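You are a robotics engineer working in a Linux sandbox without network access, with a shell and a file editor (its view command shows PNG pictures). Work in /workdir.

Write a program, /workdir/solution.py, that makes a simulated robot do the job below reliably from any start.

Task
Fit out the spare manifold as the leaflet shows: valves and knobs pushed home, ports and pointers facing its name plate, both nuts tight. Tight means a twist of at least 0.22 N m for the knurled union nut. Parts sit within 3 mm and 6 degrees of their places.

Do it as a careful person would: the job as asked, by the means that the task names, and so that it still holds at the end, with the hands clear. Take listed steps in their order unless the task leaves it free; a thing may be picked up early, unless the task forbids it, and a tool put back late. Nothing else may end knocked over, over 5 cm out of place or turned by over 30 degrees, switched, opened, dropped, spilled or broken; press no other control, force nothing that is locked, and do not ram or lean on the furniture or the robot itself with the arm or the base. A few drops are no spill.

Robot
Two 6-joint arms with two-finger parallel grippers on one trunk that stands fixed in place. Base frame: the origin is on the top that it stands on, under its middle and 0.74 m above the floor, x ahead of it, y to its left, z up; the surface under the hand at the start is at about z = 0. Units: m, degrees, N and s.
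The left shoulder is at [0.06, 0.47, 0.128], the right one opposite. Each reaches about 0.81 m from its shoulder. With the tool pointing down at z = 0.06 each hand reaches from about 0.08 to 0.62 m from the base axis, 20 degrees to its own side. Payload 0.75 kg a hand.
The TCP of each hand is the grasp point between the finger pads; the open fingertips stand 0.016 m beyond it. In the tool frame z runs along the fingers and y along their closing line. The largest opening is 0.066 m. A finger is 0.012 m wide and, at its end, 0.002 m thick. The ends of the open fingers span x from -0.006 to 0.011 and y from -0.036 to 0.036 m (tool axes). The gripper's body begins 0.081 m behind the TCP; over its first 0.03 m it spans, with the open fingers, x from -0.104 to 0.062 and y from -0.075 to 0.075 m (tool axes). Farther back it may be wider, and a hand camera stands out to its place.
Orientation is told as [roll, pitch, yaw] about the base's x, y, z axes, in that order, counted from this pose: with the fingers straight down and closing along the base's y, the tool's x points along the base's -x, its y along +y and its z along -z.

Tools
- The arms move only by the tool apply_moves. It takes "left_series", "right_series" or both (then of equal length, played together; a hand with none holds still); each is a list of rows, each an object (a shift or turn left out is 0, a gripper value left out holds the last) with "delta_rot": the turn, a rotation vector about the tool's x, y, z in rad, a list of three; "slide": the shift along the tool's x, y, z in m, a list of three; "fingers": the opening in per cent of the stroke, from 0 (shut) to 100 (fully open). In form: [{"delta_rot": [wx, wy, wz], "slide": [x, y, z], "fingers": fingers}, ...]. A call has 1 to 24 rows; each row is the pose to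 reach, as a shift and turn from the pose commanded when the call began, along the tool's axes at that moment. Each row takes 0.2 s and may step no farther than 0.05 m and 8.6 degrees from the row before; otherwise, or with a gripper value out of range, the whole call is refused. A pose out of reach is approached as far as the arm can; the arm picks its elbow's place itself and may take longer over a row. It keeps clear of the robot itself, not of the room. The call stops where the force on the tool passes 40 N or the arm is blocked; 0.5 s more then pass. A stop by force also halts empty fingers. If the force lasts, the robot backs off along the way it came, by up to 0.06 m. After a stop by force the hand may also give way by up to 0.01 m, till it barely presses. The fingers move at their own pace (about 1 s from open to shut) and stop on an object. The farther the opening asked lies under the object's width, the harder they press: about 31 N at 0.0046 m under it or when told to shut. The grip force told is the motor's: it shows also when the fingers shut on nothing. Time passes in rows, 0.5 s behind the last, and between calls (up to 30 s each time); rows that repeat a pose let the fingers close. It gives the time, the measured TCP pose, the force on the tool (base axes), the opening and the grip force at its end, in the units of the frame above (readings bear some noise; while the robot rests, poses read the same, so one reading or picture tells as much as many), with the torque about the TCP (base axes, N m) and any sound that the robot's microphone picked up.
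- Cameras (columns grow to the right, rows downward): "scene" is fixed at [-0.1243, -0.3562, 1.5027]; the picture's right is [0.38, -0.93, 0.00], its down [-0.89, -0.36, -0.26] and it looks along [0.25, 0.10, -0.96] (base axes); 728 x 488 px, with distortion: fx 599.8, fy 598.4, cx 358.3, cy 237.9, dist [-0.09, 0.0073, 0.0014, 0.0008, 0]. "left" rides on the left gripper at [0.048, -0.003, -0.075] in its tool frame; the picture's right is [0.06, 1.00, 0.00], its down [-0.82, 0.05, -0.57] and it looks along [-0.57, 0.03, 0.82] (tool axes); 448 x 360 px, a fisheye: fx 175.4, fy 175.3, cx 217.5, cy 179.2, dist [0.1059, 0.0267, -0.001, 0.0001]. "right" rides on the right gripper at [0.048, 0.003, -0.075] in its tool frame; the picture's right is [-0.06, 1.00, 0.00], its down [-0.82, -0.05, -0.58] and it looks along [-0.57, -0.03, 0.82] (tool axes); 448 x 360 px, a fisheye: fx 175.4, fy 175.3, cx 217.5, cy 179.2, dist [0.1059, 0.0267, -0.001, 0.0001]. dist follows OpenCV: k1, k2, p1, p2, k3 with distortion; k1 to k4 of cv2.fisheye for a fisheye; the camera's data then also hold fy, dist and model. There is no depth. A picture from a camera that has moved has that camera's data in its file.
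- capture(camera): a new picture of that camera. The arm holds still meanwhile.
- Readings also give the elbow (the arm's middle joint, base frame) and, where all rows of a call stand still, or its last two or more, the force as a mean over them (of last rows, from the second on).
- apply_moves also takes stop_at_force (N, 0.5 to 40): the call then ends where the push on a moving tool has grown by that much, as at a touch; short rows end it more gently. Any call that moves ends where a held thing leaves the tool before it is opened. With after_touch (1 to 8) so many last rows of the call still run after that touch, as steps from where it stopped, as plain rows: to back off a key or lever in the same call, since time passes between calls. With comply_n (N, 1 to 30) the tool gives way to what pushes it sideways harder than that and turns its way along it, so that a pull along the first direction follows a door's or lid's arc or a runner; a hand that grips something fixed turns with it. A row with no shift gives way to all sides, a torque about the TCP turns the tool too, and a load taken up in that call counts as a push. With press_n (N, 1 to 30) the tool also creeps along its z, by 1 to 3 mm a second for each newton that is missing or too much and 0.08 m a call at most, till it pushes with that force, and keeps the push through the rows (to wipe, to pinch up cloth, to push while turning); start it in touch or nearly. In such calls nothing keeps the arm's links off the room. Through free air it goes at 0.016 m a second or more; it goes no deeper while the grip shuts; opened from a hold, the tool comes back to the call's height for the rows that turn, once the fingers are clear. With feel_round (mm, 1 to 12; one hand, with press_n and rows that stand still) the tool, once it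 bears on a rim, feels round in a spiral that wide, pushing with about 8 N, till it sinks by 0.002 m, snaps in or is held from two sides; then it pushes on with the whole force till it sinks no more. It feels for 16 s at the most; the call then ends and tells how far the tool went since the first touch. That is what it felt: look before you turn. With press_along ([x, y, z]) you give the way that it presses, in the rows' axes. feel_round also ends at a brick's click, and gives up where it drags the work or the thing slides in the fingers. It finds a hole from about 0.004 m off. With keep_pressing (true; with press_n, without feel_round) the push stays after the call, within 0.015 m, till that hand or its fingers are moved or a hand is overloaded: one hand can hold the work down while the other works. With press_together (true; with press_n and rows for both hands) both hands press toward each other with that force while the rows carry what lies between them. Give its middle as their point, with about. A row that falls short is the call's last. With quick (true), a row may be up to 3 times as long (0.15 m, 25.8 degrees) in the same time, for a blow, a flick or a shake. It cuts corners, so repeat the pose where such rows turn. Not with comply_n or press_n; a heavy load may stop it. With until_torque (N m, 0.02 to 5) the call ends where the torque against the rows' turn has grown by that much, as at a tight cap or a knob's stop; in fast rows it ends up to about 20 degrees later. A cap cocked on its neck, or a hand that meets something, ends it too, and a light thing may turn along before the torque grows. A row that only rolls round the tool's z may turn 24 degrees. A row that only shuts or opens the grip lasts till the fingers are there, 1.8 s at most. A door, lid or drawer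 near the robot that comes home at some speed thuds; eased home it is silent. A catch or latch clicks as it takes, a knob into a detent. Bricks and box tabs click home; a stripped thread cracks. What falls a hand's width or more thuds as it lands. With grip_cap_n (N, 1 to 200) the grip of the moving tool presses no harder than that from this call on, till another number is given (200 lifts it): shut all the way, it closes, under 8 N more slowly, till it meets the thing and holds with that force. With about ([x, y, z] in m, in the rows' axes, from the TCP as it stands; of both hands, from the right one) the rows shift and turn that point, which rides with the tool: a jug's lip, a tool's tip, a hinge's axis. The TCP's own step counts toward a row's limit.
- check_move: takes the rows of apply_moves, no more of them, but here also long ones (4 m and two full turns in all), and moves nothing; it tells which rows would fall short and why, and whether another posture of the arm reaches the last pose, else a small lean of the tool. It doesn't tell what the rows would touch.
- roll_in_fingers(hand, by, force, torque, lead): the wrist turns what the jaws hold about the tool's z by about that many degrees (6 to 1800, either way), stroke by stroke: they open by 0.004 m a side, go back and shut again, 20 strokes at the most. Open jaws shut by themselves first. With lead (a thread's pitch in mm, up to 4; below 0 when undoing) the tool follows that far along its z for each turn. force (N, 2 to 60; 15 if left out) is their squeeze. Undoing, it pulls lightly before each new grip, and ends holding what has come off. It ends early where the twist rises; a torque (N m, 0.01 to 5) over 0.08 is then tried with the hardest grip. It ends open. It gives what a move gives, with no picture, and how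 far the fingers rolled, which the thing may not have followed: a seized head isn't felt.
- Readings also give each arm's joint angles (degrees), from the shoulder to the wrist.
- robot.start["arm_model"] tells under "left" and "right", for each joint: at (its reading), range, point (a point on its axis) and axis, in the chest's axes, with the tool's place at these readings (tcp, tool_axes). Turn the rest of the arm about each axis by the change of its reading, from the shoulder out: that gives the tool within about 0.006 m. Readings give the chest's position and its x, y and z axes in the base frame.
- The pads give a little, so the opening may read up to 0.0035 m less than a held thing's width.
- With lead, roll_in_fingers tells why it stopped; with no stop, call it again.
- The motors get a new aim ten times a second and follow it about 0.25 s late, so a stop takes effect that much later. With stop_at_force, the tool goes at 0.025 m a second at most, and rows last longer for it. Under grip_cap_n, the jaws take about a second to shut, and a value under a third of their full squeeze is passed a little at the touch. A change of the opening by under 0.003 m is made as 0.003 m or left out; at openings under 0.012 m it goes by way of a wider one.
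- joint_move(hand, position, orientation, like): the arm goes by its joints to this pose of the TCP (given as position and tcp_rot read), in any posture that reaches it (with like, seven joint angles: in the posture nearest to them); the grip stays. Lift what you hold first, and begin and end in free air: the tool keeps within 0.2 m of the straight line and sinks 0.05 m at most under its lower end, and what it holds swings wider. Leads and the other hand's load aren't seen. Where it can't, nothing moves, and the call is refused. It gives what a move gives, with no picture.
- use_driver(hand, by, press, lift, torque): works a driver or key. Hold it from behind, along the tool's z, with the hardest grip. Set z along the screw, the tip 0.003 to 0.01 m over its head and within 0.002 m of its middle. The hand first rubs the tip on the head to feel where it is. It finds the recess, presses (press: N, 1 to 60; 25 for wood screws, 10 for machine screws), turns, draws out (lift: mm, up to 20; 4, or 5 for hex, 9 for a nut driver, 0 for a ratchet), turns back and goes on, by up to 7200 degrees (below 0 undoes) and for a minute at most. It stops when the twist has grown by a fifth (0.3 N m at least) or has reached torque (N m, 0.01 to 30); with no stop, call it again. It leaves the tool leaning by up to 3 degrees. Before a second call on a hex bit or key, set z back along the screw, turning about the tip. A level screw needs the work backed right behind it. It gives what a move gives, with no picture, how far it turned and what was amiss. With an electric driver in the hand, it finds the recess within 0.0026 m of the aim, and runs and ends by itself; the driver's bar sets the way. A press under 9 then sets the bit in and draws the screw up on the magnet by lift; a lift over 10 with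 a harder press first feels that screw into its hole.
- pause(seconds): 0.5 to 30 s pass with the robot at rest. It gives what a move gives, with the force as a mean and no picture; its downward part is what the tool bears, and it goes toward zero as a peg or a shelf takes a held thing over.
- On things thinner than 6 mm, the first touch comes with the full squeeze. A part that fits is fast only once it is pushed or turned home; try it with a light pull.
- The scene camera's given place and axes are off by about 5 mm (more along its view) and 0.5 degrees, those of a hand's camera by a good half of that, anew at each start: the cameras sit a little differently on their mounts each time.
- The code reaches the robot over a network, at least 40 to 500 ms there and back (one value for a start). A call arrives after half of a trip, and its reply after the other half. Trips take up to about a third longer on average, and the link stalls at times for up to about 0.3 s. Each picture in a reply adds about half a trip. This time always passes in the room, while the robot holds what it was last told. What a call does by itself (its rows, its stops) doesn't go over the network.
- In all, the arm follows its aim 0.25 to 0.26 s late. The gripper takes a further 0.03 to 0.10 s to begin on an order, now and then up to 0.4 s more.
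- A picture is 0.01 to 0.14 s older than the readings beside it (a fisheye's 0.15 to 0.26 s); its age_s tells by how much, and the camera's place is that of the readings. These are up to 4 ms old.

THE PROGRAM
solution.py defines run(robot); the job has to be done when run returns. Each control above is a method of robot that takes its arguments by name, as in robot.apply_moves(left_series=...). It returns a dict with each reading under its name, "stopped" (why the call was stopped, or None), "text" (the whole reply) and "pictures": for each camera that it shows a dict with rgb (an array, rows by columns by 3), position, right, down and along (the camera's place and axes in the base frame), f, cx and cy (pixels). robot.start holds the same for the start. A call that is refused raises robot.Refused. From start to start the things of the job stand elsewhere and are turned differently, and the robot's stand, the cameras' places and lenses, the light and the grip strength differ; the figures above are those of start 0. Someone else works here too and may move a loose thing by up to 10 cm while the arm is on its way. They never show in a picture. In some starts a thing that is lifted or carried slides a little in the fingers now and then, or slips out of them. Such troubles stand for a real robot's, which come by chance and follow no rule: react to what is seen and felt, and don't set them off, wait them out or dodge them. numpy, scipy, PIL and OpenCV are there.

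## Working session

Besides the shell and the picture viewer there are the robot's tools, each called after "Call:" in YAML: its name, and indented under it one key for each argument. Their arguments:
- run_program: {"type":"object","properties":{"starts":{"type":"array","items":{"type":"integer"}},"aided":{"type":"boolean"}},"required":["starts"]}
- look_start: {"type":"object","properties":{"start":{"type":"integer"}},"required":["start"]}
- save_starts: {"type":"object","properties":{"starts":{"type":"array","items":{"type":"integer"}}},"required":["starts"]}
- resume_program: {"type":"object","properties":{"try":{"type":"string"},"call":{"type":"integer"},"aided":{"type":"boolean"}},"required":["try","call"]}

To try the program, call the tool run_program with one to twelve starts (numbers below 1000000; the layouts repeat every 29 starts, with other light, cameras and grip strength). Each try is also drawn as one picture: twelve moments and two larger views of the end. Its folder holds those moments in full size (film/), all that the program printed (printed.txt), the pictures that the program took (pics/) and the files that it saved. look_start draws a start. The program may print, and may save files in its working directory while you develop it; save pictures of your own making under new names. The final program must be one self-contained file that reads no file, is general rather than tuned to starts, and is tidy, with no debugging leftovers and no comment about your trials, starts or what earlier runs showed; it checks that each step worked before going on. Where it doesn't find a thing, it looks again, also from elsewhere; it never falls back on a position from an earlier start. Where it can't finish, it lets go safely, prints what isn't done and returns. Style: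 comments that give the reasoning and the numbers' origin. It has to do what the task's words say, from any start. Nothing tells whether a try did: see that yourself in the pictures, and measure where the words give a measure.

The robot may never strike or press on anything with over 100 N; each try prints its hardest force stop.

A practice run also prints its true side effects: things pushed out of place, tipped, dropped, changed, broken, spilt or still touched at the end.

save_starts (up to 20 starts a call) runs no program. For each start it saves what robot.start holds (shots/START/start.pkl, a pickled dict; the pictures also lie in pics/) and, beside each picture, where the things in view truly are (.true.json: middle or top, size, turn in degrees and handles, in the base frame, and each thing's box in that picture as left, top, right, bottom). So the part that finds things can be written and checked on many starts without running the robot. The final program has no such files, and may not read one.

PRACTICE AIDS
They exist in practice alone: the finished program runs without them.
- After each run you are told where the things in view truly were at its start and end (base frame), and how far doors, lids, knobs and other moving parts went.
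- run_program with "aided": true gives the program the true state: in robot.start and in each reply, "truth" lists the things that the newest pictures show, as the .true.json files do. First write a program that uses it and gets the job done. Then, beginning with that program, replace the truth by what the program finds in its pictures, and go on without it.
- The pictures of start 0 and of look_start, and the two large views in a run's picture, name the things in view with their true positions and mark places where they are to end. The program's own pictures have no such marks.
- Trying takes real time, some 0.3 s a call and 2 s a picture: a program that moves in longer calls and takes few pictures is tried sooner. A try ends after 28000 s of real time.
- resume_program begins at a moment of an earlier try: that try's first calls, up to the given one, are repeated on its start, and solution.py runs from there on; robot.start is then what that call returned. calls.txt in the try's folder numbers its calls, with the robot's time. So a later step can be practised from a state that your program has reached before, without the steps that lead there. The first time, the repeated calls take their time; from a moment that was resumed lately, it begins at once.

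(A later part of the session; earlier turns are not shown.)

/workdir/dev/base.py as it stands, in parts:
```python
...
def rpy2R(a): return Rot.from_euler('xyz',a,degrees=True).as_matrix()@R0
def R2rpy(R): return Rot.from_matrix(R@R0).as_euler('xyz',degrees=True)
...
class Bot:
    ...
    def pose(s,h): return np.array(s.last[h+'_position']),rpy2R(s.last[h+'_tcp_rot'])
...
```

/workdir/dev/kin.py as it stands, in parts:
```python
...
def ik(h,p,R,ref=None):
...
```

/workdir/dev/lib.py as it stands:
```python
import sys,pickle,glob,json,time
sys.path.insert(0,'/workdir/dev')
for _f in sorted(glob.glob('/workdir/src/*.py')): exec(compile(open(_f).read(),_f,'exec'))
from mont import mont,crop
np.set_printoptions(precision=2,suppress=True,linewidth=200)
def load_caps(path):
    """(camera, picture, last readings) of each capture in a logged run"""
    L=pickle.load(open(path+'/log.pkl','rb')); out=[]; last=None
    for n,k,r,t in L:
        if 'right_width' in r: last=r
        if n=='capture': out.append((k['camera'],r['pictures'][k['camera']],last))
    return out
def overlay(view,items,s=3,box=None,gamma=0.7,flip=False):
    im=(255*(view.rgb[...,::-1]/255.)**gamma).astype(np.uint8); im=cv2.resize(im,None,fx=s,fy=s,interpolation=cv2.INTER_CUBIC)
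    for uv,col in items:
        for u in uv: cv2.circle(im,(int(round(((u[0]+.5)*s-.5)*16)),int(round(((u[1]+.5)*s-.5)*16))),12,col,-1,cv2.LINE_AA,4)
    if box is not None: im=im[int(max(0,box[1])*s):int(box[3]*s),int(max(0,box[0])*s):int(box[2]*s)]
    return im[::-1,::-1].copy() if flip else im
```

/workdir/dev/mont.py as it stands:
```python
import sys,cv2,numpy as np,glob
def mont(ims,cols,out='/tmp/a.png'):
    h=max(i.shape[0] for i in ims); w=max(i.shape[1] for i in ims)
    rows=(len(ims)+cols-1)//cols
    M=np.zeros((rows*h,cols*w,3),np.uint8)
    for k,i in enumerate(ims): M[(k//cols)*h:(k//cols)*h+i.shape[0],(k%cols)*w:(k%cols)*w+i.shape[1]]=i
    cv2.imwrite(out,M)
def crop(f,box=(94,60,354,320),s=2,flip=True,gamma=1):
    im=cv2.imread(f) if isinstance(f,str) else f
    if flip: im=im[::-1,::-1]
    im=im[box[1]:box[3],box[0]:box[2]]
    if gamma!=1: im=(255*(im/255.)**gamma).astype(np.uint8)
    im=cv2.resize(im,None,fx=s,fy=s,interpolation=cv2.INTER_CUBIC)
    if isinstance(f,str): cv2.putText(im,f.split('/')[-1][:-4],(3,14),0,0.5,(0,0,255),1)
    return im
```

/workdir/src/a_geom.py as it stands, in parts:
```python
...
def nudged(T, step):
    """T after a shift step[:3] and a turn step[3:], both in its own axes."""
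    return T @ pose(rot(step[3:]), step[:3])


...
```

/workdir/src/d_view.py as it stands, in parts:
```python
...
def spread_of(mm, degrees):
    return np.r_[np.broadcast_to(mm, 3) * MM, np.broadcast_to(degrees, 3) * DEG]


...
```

View /workdir/start0/pics/000_scene.png

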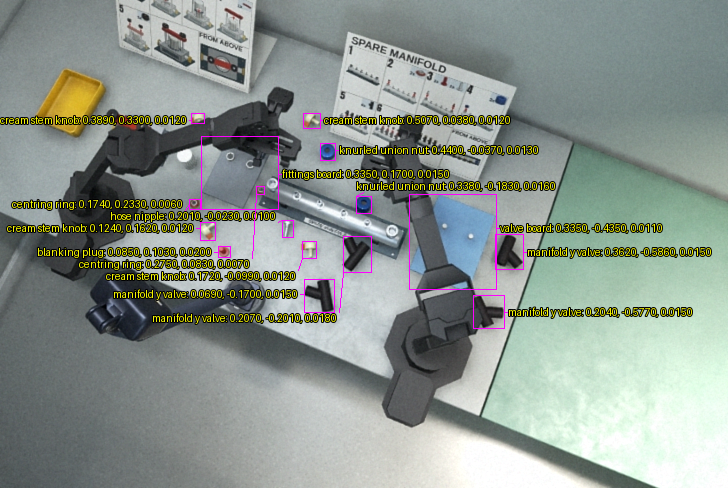

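```bash
cd /workdir; export OMP_NUM_THREADS=1; python -c "
import sys; sys.path.insert(0,'dev')
from mont import *
fs=sorted(glob.glob('runs/004_start0/pics/*_right.png'))
ims=[crop(f,(0,0,448,360),0.55) for f in fs[:28]]
mont(ims,7)
"; cat dev/base.py | head -5; python -c "
import pickle;print(pickle.load(open('/workdir/dev/man.pkl','rb')))"
```

```text
import numpy as np, cv2, time, pickle
from scipy.spatial.transform import Rotation as Rot
R0=np.diag([-1.,1,-1])
def rpy2R(a): return Rot.from_euler('xyz',a,degrees=True).as_matrix()@R0
def R2rpy(R): return Rot.from_matrix(R@R0).as_euler('xyz',degrees=True)
{'px': np.float64(44.35085007035004), 'py': np.float64(195.3234278150588), 'pz': np.float64(4.685040419472271), 'tr': np.float64(23.89942176470653), 'tc': np.float64(4.088561760695029), 'td': np.float64(5.1056231301066495), 'tl': np.float64(187.53403216626205), 'tx': np.float64(-0.02499241681687946), 'tz': np.float64(37.474368060172175), 'bx': np.float64(28.01774703307845), 'by': np.float64(129.16606483439688), 'bw': np.float64(8.168183453909377), 'bz': np.float64(34.98089203685689), 'P': np.float64(162.15533381772457), 'nr': np.float64(13.736289720057112), 'nz': np.float64(74.13503052835706), 'Pr': np.float64(14.014106698032853), 'Pz': np.float64(89.60618994180145), 'Pc': np.float64(0.008154138870439956), 'Pb': np.float64(9.241875622574401), 'sr': np.float64(2.675323504947145), 'sz': np.float64(4.726951208847881), 'sx': np.float64(33.94587931947504), 'sy': np.float64(183.18215668175844), 'S': np.float64(63.99999363055475), 'cr': np.float64(10.545467699486327), 'cz': np.float64(65.19651999318766), 'Sr': np.float64(6.265664877960685), 'Sz': np.float64(87.76311088151822), 'Sd': np.float64(2.836660431127211), 'Sc': np.float64(2.099773013289737), 'Sb': np.float64(4.152764671182968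), 'l0': np.float64(-41.324914383267696), 'l1': np.float64(-28.736434396691223), 'ly': np.float64(65.13193609295467)}
```

View /tmp/a.png

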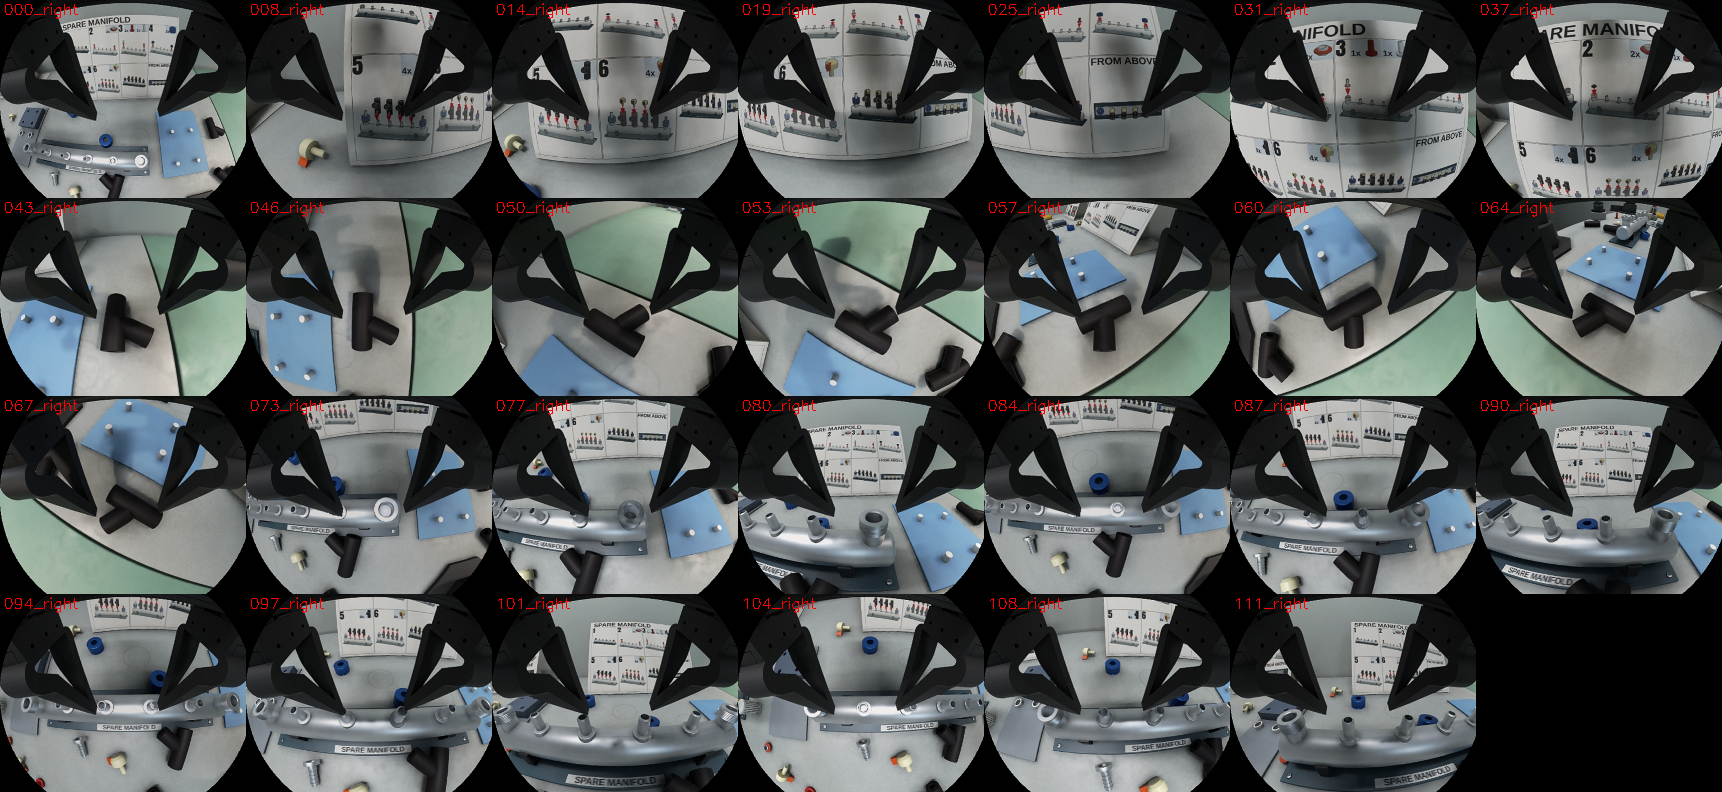

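```bash
cd /workdir; export OMP_NUM_THREADS=1; python -c "
import sys; sys.path.insert(0,'dev')
from mont import *
P='runs/004_start0/pics/'
ims=[crop(P+f+'_right.png',(130,120,330,280),2.5,gamma=.7) for f in ('008','014','019','025','031','037')]
mont(ims,3)
"
```

```text
(no output)
```

View /tmp/a.png

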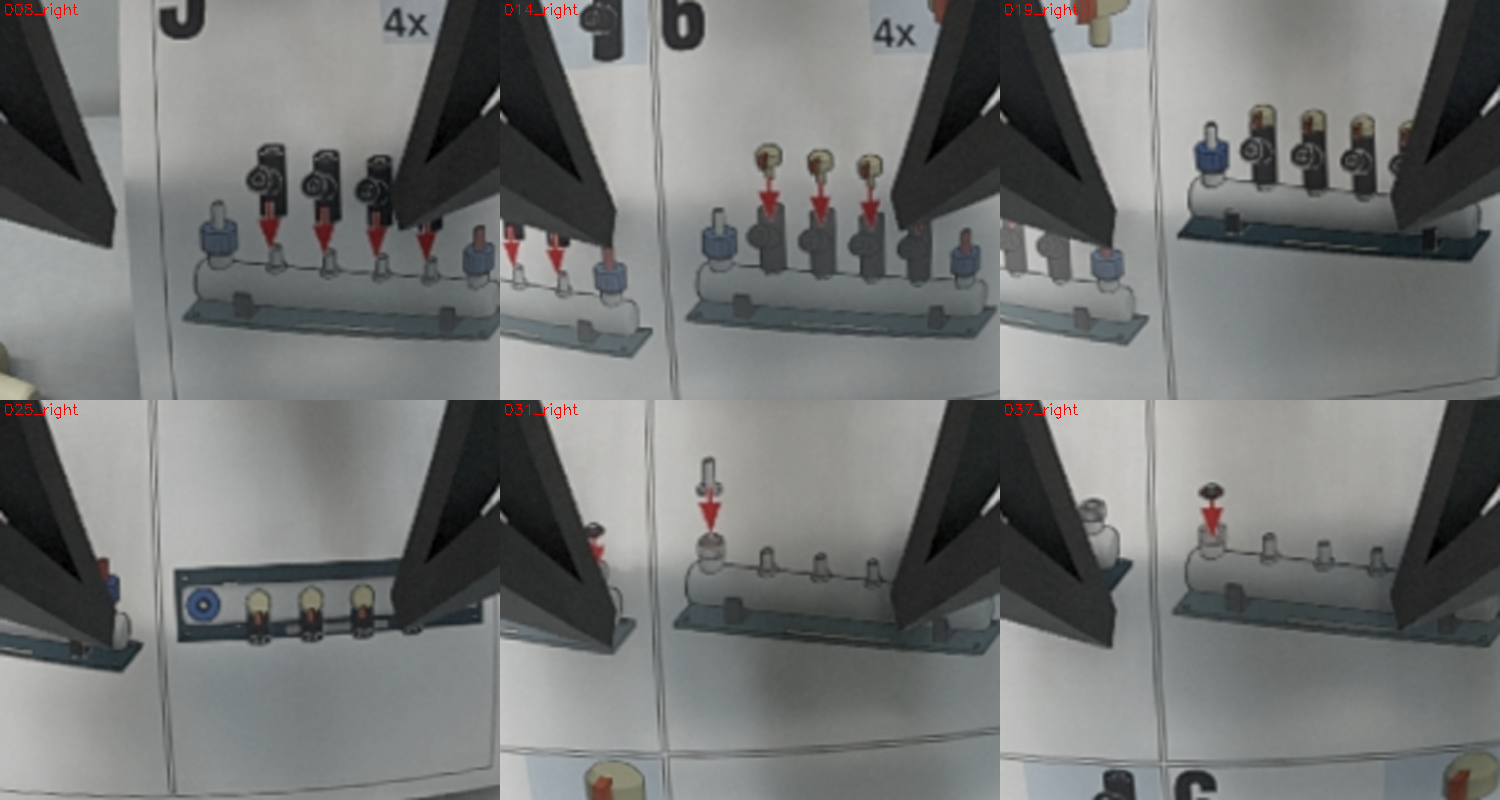

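```bash
cd /workdir; export OMP_NUM_THREADS=1; cat > /tmp/t.py <<'E'
import sys; sys.path.insert(0,'/workdir/dev')
from lib import *
import kin
from base import rpy2R
for s in (0,):
    C=pickle.load(open(f'runs/005_start{s}/cl.pkl','rb'))
    q0=C[2][2]
    for n,h,q,r in C[2:42]:
        qr=kin.ik(h,np.array(r[h+'_position']),rpy2R(r[h+'_tcp_rot']))
        print('%5.2f'%((q-q0)[0]/DEG),(qr-q0)/DEG,r[h+'_contact_force'],r['t'])
print(C[5][3]['text'])
E
python /tmp/t.py
```

```text
 0.00 [ 0.15 -0.39  0.33 -0.17  0.38  0.15] [-6.0, -10.4, -4.3] 8.5
 0.10 [ 0.3  -0.13  0.12 -0.22  0.01  0.3 ] [1.1, -0.7, 2.9] 9.3
 0.20 [ 0.32 -0.1   0.12 -0.22 -0.02  0.33] [1.6, 2.4, 4.5] 10.1
-0.00 [ 0.33 -0.08  0.11 -0.31  0.02  0.34] [-2.3, -2.9, -0.1] 10.9
-0.20 [ 0.14 -0.16  0.18 -0.58 -0.06  0.16] [-3.9, -6.3, -3.7] 11.7
-0.40 [-0.18 -0.11 -0.34 -0.63 -0.12 -0.16] [-4.5, -6.3, -5.0] 12.4
-0.60 [-0.34 -0.1  -0.38 -0.77 -0.36 -0.31] [-0.1, -0.7, -0.4] 13.2
-0.80 [-0.59 -0.11 -0.78 -0.99 -0.4  -0.55] [-3.4, -4.5, -3.5] 14.1
-1.00 [-0.67 -0.14 -0.82 -1.21 -0.56 -0.52] [-3.1, -5.0, -5.1] 14.9
-1.20 [-0.95 -0.11 -0.9  -1.29 -0.91 -0.79] [0.4, 0.2, -2.9] 15.7
-1.40 [-1.2  -0.12 -0.95 -1.51 -1.31 -1.03] [1.9, 2.4, -3.3] 16.5
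-1.60 [-1.36 -0.15 -1.2  -1.81 -1.44 -1.08] [3.1, 4.5, -1.9] 17.3
-1.80 [-1.53 -0.27 -1.51 -2.15 -1.52 -1.34] [-0.2, 0.2, -6.4] 18.1
-2.00 [-1.9  -0.53 -1.61 -2.08 -1.74 -1.72] [0.4, 1.8, -4.6] 18.8
-2.20 [-1.94 -0.58 -1.77 -2.34 -1.85 -1.75] [-0.1, 1.2, -5.5] 19.6
-2.40 [-2.17 -1.11 -1.83 -2.48 -2.3  -1.89] [2.1, 4.1, -2.9] 20.4
-2.60 [-2.33 -1.06 -2.42 -2.68 -2.23 -2.05] [0.0, -0.1, -6.4] 21.2
-2.40 [-2.3  -1.11 -2.38 -2.72 -2.53 -2.02] [7.1, 10.4, 2.5] 22.0
-2.20 [-1.99 -1.14 -2.34 -2.65 -2.57 -1.82] [6.7, 8.1, 2.1] 22.8
-2.00 [-1.82 -1.11 -2.35 -2.54 -2.31 -1.66] [6.3, 8.5, 3.6] 23.6
-1.80 [-1.68 -1.17 -2.27 -2.24 -2.14 -1.55] [4.6, 5.8, 2.9] 24.4
-1.60 [-1.63 -1.12 -2.14 -1.98 -1.78 -1.6 ] [4.6, 5.3, 3.5] 25.1
-1.40 [-1.47 -1.13 -1.68 -1.73 -1.68 -1.43] [3.6, 3.6, 1.6] 25.9
-1.20 [-1.36 -1.14 -1.45 -1.47 -1.59 -1.34] [3.7, 3.8, 3.5] 26.7
-1.00 [-0.89 -1.16 -1.09 -1.51 -1.46 -0.86] [3.1, 4.3, 3.6] 27.5
-0.80 [-0.77 -1.18 -0.91 -1.25 -1.09 -0.74] [0.3, -1.6, 2.0] 28.3
-0.60 [-0.52 -0.98 -0.92 -1.13 -0.77 -0.49] [-0.3, -1.6, 1.5] 29.1
-0.40 [-0.22 -0.81 -0.86 -1.04 -0.6  -0.29] [1.4, 1.5, 3.3] 29.9
-0.20 [ 0.07 -0.63 -0.69 -0.83 -0.5  -0.  ] [0.2, -0.7, 2.3] 30.7
-0.00 [ 0.24 -0.55 -0.41 -0.64 -0.28  0.16] [0.1, -0.2, 1.8] 31.5
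 0.20 [ 0.32 -0.42 -0.28 -0.41 -0.1   0.14] [1.6, 1.3, 4.2] 32.3
-1.30 [-0.67 -0.36 -1.03 -1.2  -0.8  -0.83] [-2.7, -2.9, -4.2] 33.0
-1.30 [-0.76 -0.34 -1.15 -1.24 -0.79 -0.92] [-2.8, -2.4, -5.4] 33.8
 0.20 [ 0.35 -0.33 -0.4  -0.28 -0.03  0.16] [1.5, 1.9, 2.7] 34.6
 0.20 [ 0.41 -0.42 -0.24 -0.14  0.17  0.31] [1.0, 0.6, 3.4] 35.4
-0.50 [-0.01 -0.28 -0.45 -0.72  0.2  -0.09] [-5.1, -8.0, -4.3] 36.2
-1.20 [-0.96 -0.3  -0.99 -1.29 -0.64 -1.02] [-2.4, -2.0, -4.8] 37.1
-1.30 [-1.12 -0.28 -1.08 -1.32 -0.89 -1.17] [-2.1, -1.2, -5.1] 37.9
-1.40 [-1.11 -0.33 -1.19 -1.72 -1.09 -1.14] [1.1, 3.9, -1.1] 38.7
10.04 [ 10.03 -35.5   50.41 -28.07 -30.17   5.6 ] [4.5, 9.5, 2.6] 41.1
t: 10.9
left_position: [0.301, 0.4521, 0.2952]
left_tcp_rot: [-1.2, 0.2, -29.7]
left_contact_force: [6.1, -1.6, 2.5]
left_ft_torque: [-0.04, 0.25, 0.05]
left_width: 0.0659
left_finger_force: 0.0
left_joint angles: [3.4, -20.4, 0.0, 97.9, 1.0, 103.3, -26.1]
left_elbow: [0.011, 0.4729, 0.4301]
right_position: [0.2836, -0.1198, 0.2]
right_tcp_rot: [-0.3, -0.1, 30.0]
right_contact_force: [-2.3, -2.9, -0.1]
right_ft_torque: [-0.13, 0.22, -0.05]
right_width: 0.0659
right_finger_force: 0.0
right_joint angles: [57.6, 11.0, 0.0, 81.1, -0.3, 87.9, 27.5]
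right_elbow: [0.122, -0.372, 0.4109]
right joints allow a turn about the tool's z of: [140.0, -200.0]
chest position: [-0.0, -0.0, 0.1281]
chest axes: [[1.0, 0.0, 0.0], [0.0, 1.0, 0.0], [0.0, 0.0, 1.0]]
```

```bash
cd /workdir; export OMP_NUM_THREADS=1; python -c "
import sys; sys.path.insert(0,'dev')
from mont import *
import pickle
ims=[]
for s in range(0,40):
    d=pickle.load(open(f'shots/{s}/start.pkl','rb')); im=d['pictures']['right']['rgb'][::-1,::-1,::-1]
    im=cv2.resize(im[60:],None,fx=.5,fy=.5,interpolation=cv2.INTER_AREA); cv2.putText(im,str(s),(3,14),0,0.5,(0,0,255),1); ims.append(im)
mont(ims,8)
"
```

```text
(no output)
```

View /tmp/a.png

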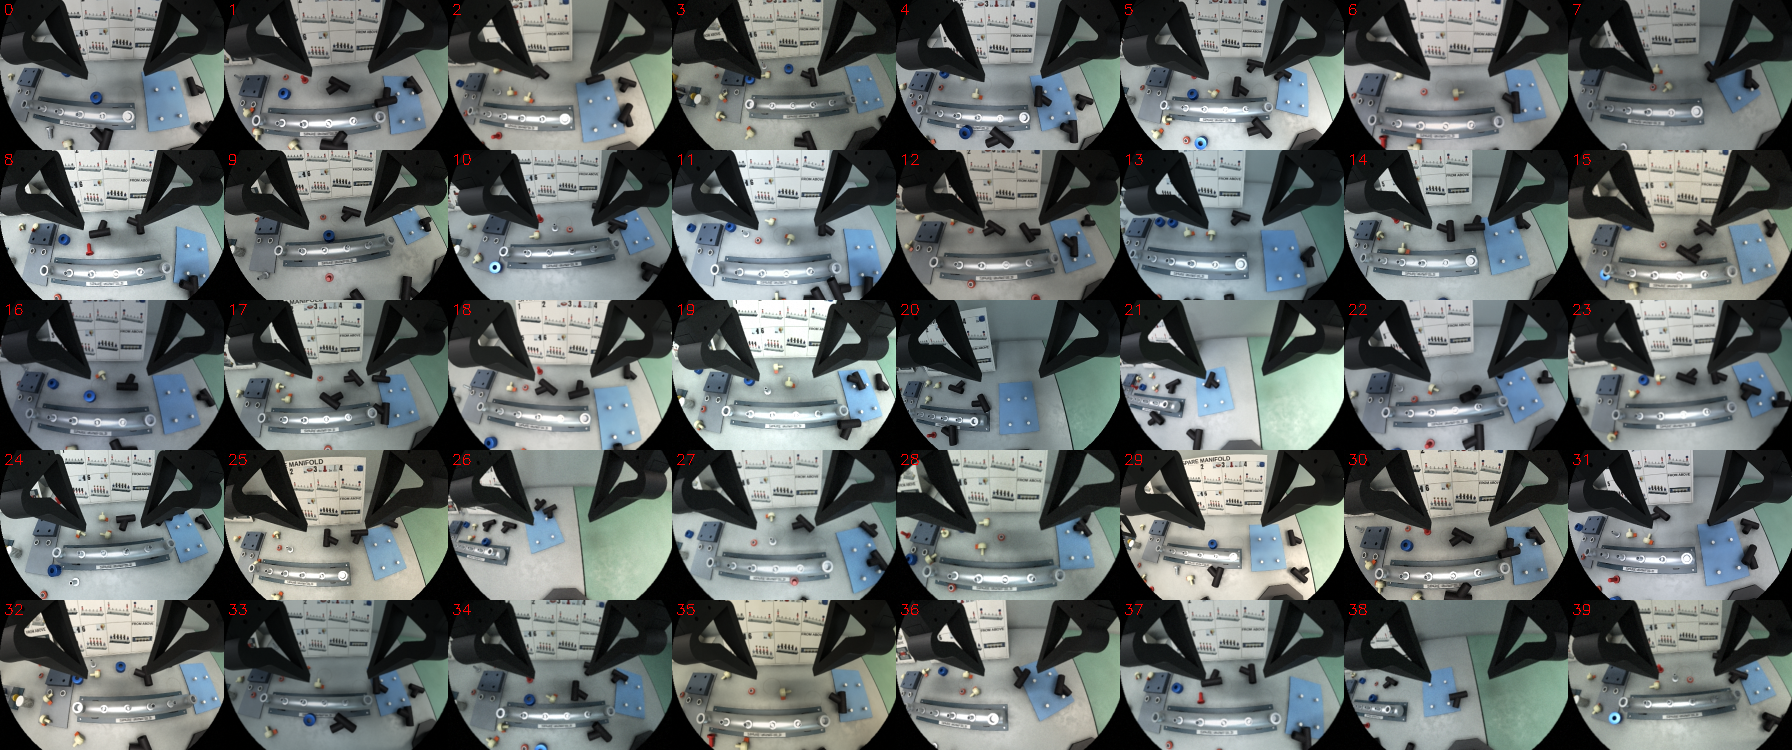

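```bash
cd /workdir; export OMP_NUM_THREADS=1; cat > /tmp/t.py <<'E'
import sys; sys.path.insert(0,'/workdir/dev')
from lib import *
import kin
from base import rpy2R
for s in (0,1,3):
    C=pickle.load(open(f'runs/005_start{s}/cl.pkl','rb'))
    Q=np.array([q for n,h,q,r in C]); QR=np.array([kin.ik(h,np.array(r[h+'_position']),rpy2R(r[h+'_tcp_rot'])) for n,h,q,r in C]); L=(Q-QR)/DEG
    dn=L[15:19].mean(0); up=L[29:33].mean(0)
    print(s,'W',up-dn,'centre',(up+dn)/2,'sd',L[15:19].std(0))
    for h in ('right','left'):
        I=[i for i in range(41,len(C)) if C[i][1]==h and C[i-1][1]==h and np.abs(Q[i]-Q[i-1]).max()>.05]
        D=np.array([Q[i]-Q[i-1] for i in I])/DEG; out=[]
        for j in range(6):
            k=abs(D[:,j])>3; A=np.c_[np.sign(D[k,j])/2,np.ones(k.sum())]; x=np.linalg.lstsq(A,L[I][k,j],rcond=None)[0]; out.append((*x,np.std(A@x-L[I][k,j])))
        print('  ',h,'W,c,sd',*np.array(out).T)
        if s==0:
            for i in I: print('      ',np.round(Q[i]/DEG),np.sign(Q[i]-Q[i-1]),L[i])
E
python /tmp/t.py
```

```text
0 W [0.01 1.98 0.85 0.54 0.54 0.35] centre [-0.21 -0.49  0.03  0.36  0.   -0.27] sd [0.07 0.12 0.14 0.02 0.11 0.1 ]
   right W,c,sd [-0.01  1.58  0.89  0.32  0.54  0.21] [-0.07 -0.37 -0.07  0.26 -0.04 -0.09] [0.21 0.32 0.33 0.38 0.19 0.28]
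       [ 67. -25. 132. -28.  57.  32.] [ 1. -1.  1. -1. -1.  1.] [ 0.   -0.79  0.31  0.44 -0.3  -0.41]
       [ 46. -10. 112.   7.  66. -36.] [-1.  1. -1.  1.  1. -1.] [-0.48  0.66 -0.63  0.73  0.45 -0.53]
       [59. 19. 77.  9. 72. 19.] [ 1.  1. -1.  1.  1.  1.] [ 0.    0.43 -0.64  0.59  0.17  0.08]
       [ 37.  -6.  99.   8.  89. -44.] [-1. -1.  1. -1.  1. -1.] [ 0.06 -1.09  0.23 -0.05  0.4   0.14]
       [ 63.  14.  76.   3.  73. -14.] [ 1.  1. -1. -1. -1.  1.] [-0.31  0.67 -1.19  0.6   0.11 -0.23]
       [41.  7. 89. 13. 90. -7.] [-1. -1.  1.  1.  1.  1.] [-0.15 -1.12  0.24  0.31  0.27  0.09]
       [ 53.  30.  61.  11. 100. -49.] [ 1.  1. -1. -1.  1. -1.] [-0.05  0.42 -0.6   0.2   0.32 -0.7 ]
       [ 71.  38.  37. -12. 108.   3.] [ 1.  1. -1. -1.  1.  1.] [-0.25  0.05  0.03  0.51 -0.09  0.36]
       [ 54. -20. 127.  -4.  49. -15.] [-1. -1.  1.  1. -1. -1.] [-0.2  -0.74  0.33  0.41 -0.53 -0.21]
       [ 41.  19.  77.   9. 106.  55.] [-1.  1. -1.  1.  1.  1.] [-0.06  0.6  -0.55  0.27  0.22  0.12]
       [38.  0. 96. 18. 82. 23.] [-1. -1.  1.  1. -1. -1.] [-0.05 -1.36  0.47  0.42 -0.44 -0.14]
       [41.  0. 93. 11. 88. 26.] [ 1. -1. -1. -1.  1.  1.] [ 0.18 -1.13 -0.66 -0.23  0.31  0.14]
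       [ 49.  34.  50.  19. 108.  56.] [ 1.  1. -1.  1.  1.  1.] [ 0.16  0.07  0.11  0.4  -0.01 -0.06]
       [ 35.  17.  76.  17. 105.  59.] [-1. -1.  1. -1. -1.  1.] [-0.04 -1.95  0.94 -0.11 -0.43  0.4 ]
       [ -7. -21.  97.  -0. 103. -37.] [-1. -1.  1. -1. -1. -1.] [ 0.41 -1.07  0.13 -0.79 -0.02  0.23]
   left W,c,sd [-0.02  1.6   0.4   0.11  0.37  0.14] [-0.19 -0.14  0.01  0.11 -0.07 -0.13] [0.39 0.34 0.54 0.15 0.33 0.33]
       [-47.  20.  78. -27.  80.  64.] [ 1.  1. -1. -1. -1.  1.] [ 0.01  0.96 -0.7   0.12 -0.12  0.16]
       [-70.  41.  35.  13. 113. -10.] [-1.  1. -1.  1.  1. -1.] [-0.14  0.1   0.92  0.1  -0.5  -0.43]
       [-49. -12. 117. -10.  54.  23.] [ 1. -1.  1. -1. -1.  1.] [-0.1  -0.48  0.21  0.26 -0.37 -0.41]
       [-66.  -9. 110.  12.  58.   9.] [-1.  1. -1.  1.  1. -1.] [-0.19  1.33 -1.15 -0.06  0.7   0.19]
       [-58.   7.  89.  -2.  75.  39.] [ 1.  1. -1. -1.  1.  1.] [-0.04  1.32 -0.91  0.    0.43  0.1 ]
       [-53.  35.  49. -15. 103. -23.] [ 1.  1. -1. -1.  1. -1.] [ 0.14  0.57 -0.09 -0.18  0.05 -0.33]
       [-73.   9.  93.  19.  59. -17.] [-1. -1.  1.  1. -1.  1.] [-0.07 -0.96  0.36  0.22 -0.63  0.16]
       [-47.  33.  53. -18. 109. -42.] [ 1.  1. -1. -1.  1. -1.] [ 0.2   0.81 -0.35 -0.08  0.3  -0.09]
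       [-56.  17.  78. -16.  71.  52.] [-1. -1.  1.  1. -1.  1.] [-0.33 -1.28  0.17  0.17 -0.4   0.27]
       [-57.  39.  44.  -7. 111. -53.] [-1.  1. -1.  1.  1. -1.] [-0.19  0.95 -0.58  0.32  0.51 -0.29]
       [-68.  13.  87.  16.  83. -90.] [-1. -1.  1.  1. -1. -1.] [-0.21 -0.83  0.21  0.33 -0.14 -0.21]
       [-73.  41.  32.  15. 111. -56.] [-1.  1. -1. -1.  1.  1.] [-0.06  0.24  0.6  -0.22 -0.41  0.24]
       [-49.  24.  67. -15.  98.  11.] [ 1. -1.  1. -1. -1.  1.] [-0.07 -1.21 -0.    0.19  0.02  0.07]
       [-61.  38.  43.  -2. 107. -53.] [-1.  1. -1.  1.  1. -1.] [-0.22  0.32  0.52  0.08 -0.14 -0.26]
       [ -5. -21.  97.   0. 103.  25.] [ 1. -1.  1.  1. -1.  1.] [-1.52 -0.91  0.31  1.24 -0.12 -1.03]
1 W [0.25 2.14 0.58 0.26 0.33 0.16] centre [-0.04  0.01 -0.28  0.04  0.19  0.08] sd [0.06 0.05 0.07 0.12 0.1  0.04]
   right W,c,sd [-0.21  1.65  0.67  0.18  0.33  0.11] [ 0.08  0.05 -0.21 -0.05  0.07  0.12] [0.37 0.27 0.29 0.45 0.24 0.4 ]
   left W,c,sd [0.14 1.51 0.31 0.26 0.19 0.42] [ 0.13 -0.61  0.18 -0.53 -0.12  0.16] [0.16 0.33 0.29 0.13 0.2  0.23]
3 W [0.29 1.64 1.13 0.58 0.26 0.56] centre [-0.09 -0.39 -0.28  0.09  0.15 -0.04] sd [0.03 0.09 0.12 0.06 0.04 0.02]
   right W,c,sd [-0.11  1.26  0.84  0.37  0.55  0.23] [ 0.05 -0.18 -0.23  0.02  0.07 -0.02] [0.24 0.36 0.56 0.38 0.36 0.27]
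   left W,c,sd [0.13 1.77 0.42 0.21 0.16 0.45] [ 0.02 -0.25  0.09 -0.15 -0.14  0.03] [0.28 0.39 0.38 0.12 0.18 0.28]
```

```bash
cd /workdir; export OMP_NUM_THREADS=1; cat > /tmp/t.py <<'E'
import sys; sys.path.insert(0,'/workdir/dev')
from lib import *
import kin
from base import rpy2R,R2rpy
from scipy.optimize import least_squares
for s in (0,1,3):
    L=pickle.load(open(f'runs/005_start{s}/log.pkl','rb')); st=L[0][2]
    for h in ('right','left'):
        T0=pose(rpy2R(st[h+'_tcp_rot']),st[h+'_position']); D=[]; M=np.eye(4); QR=[]
        for n,k,r,t in L[1:]:
            if n=='apply_moves' and h+'_series' in k:
                w=k[h+'_series'][-1]; M=M@pose(rot(w['delta_rot']),w['slide']); D.append(M); QR.append(kin.ik(h,np.array(r[h+'_position']),rpy2R(r[h+'_tcp_rot'])))
        QR=np.array(QR)
        def res(x,full=False):
            T=nudged(T0,x*spread_of(1,1)); Q=np.array([kin.ik(h,(T@m)[:3,3],(T@m)[:3,:3]) for m in D]); dQ=np.diff(Q,axis=0)/DEG; Lg=(Q-QR)[1:]/DEG; R=[];X=[]
            for j in range(6):
                k=abs(np.diff(QR,axis=0)[:,j])/DEG>2; A=np.c_[np.sign(dQ[k,j])/2,np.ones(k.sum())]; y=np.linalg.lstsq(A,Lg[k,j],rcond=None)[0]; R.append(A@y-Lg[k,j]); X.append((*y,R[-1].std()))
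            return (np.array(X).T,T) if full else np.r_[np.concatenate(R),x*[.01,.01,.01,.1,.1,.1]]
        r=least_squares(res,np.zeros(6)); X,T=res(r.x,True)
        print(s,h[0],'read',np.array(st[h+'_position'])*1e3,st[h+'_tcp_rot'],'fit',T[:3,3]*1e3,R2rpy(T[:3,:3]),'\n    ',*X)
E
python /tmp/t.py
```

```text
0 r read [ 332.1 -254.6  251.8] [-0.5, 0.3, 0.0] fit [ 332.56 -254.94  258.31] [ 0.05 -0.51  0.03] 
     [0.19 1.64 1.13 0.38 0.68 0.33] [-0.1  -0.84 -0.75  0.05  0.22 -0.14] [0.13 0.27 0.22 0.14 0.17 0.19]
0 l read [289.4  25.1 248.6] [0.7, 0.3, -0.1] fit [288.27  26.24 261.64] [-0.49 -0.33 -0.06] 
     [0.34 1.83 0.97 0.5  0.69 0.36] [-0.12 -1.04 -0.81  0.01  0.42 -0.13] [0.09 0.24 0.27 0.17 0.21 0.18]
1 r read [345.5 -78.  249. ] [-0.6, 0.5, 0.1] fit [344.55 -78.53 259.2 ] [ 0.63 -0.11  0.07] 
     [0.2  1.7  1.1  0.36 0.44 0.44] [-0.03 -0.77 -0.52  0.31  0.01 -0.  ] [0.09 0.28 0.17 0.15 0.18 0.16]
1 l read [368.2 279.5 250.8] [0.3, 0.5, -0.1] fit [367.8  279.5  256.77] [-0.   -0.47 -0.09] 
     [0.29 1.74 0.68 0.51 0.43 0.44] [-0.08 -0.98 -0.35  0.17  0.03 -0.08] [0.09 0.23 0.19 0.16 0.18 0.13]
3 r read [ 306.5 -178.2  282.5] [-0.5, 0.4, 0.2] fit [ 304.36 -178.44  290.48] [0.47 0.3  0.11] 
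     [0.21 1.38 1.2  0.51 0.79 0.39] [ 0.09 -0.81 -0.86  0.56  0.58  0.11] [0.19 0.22 0.39 0.2  0.3  0.12]
3 l read [337.3 109.  249.5] [0.6, 0.4, 0.0] fit [337.4  109.89 258.84] [ 0.05 -0.83 -0.05] 
     [0.39 2.   0.84 0.56 0.38 0.49] [-0.07 -0.89 -0.56  0.63  0.08 -0.03] [0.14 0.38 0.31 0.15 0.18 0.2 ]
```

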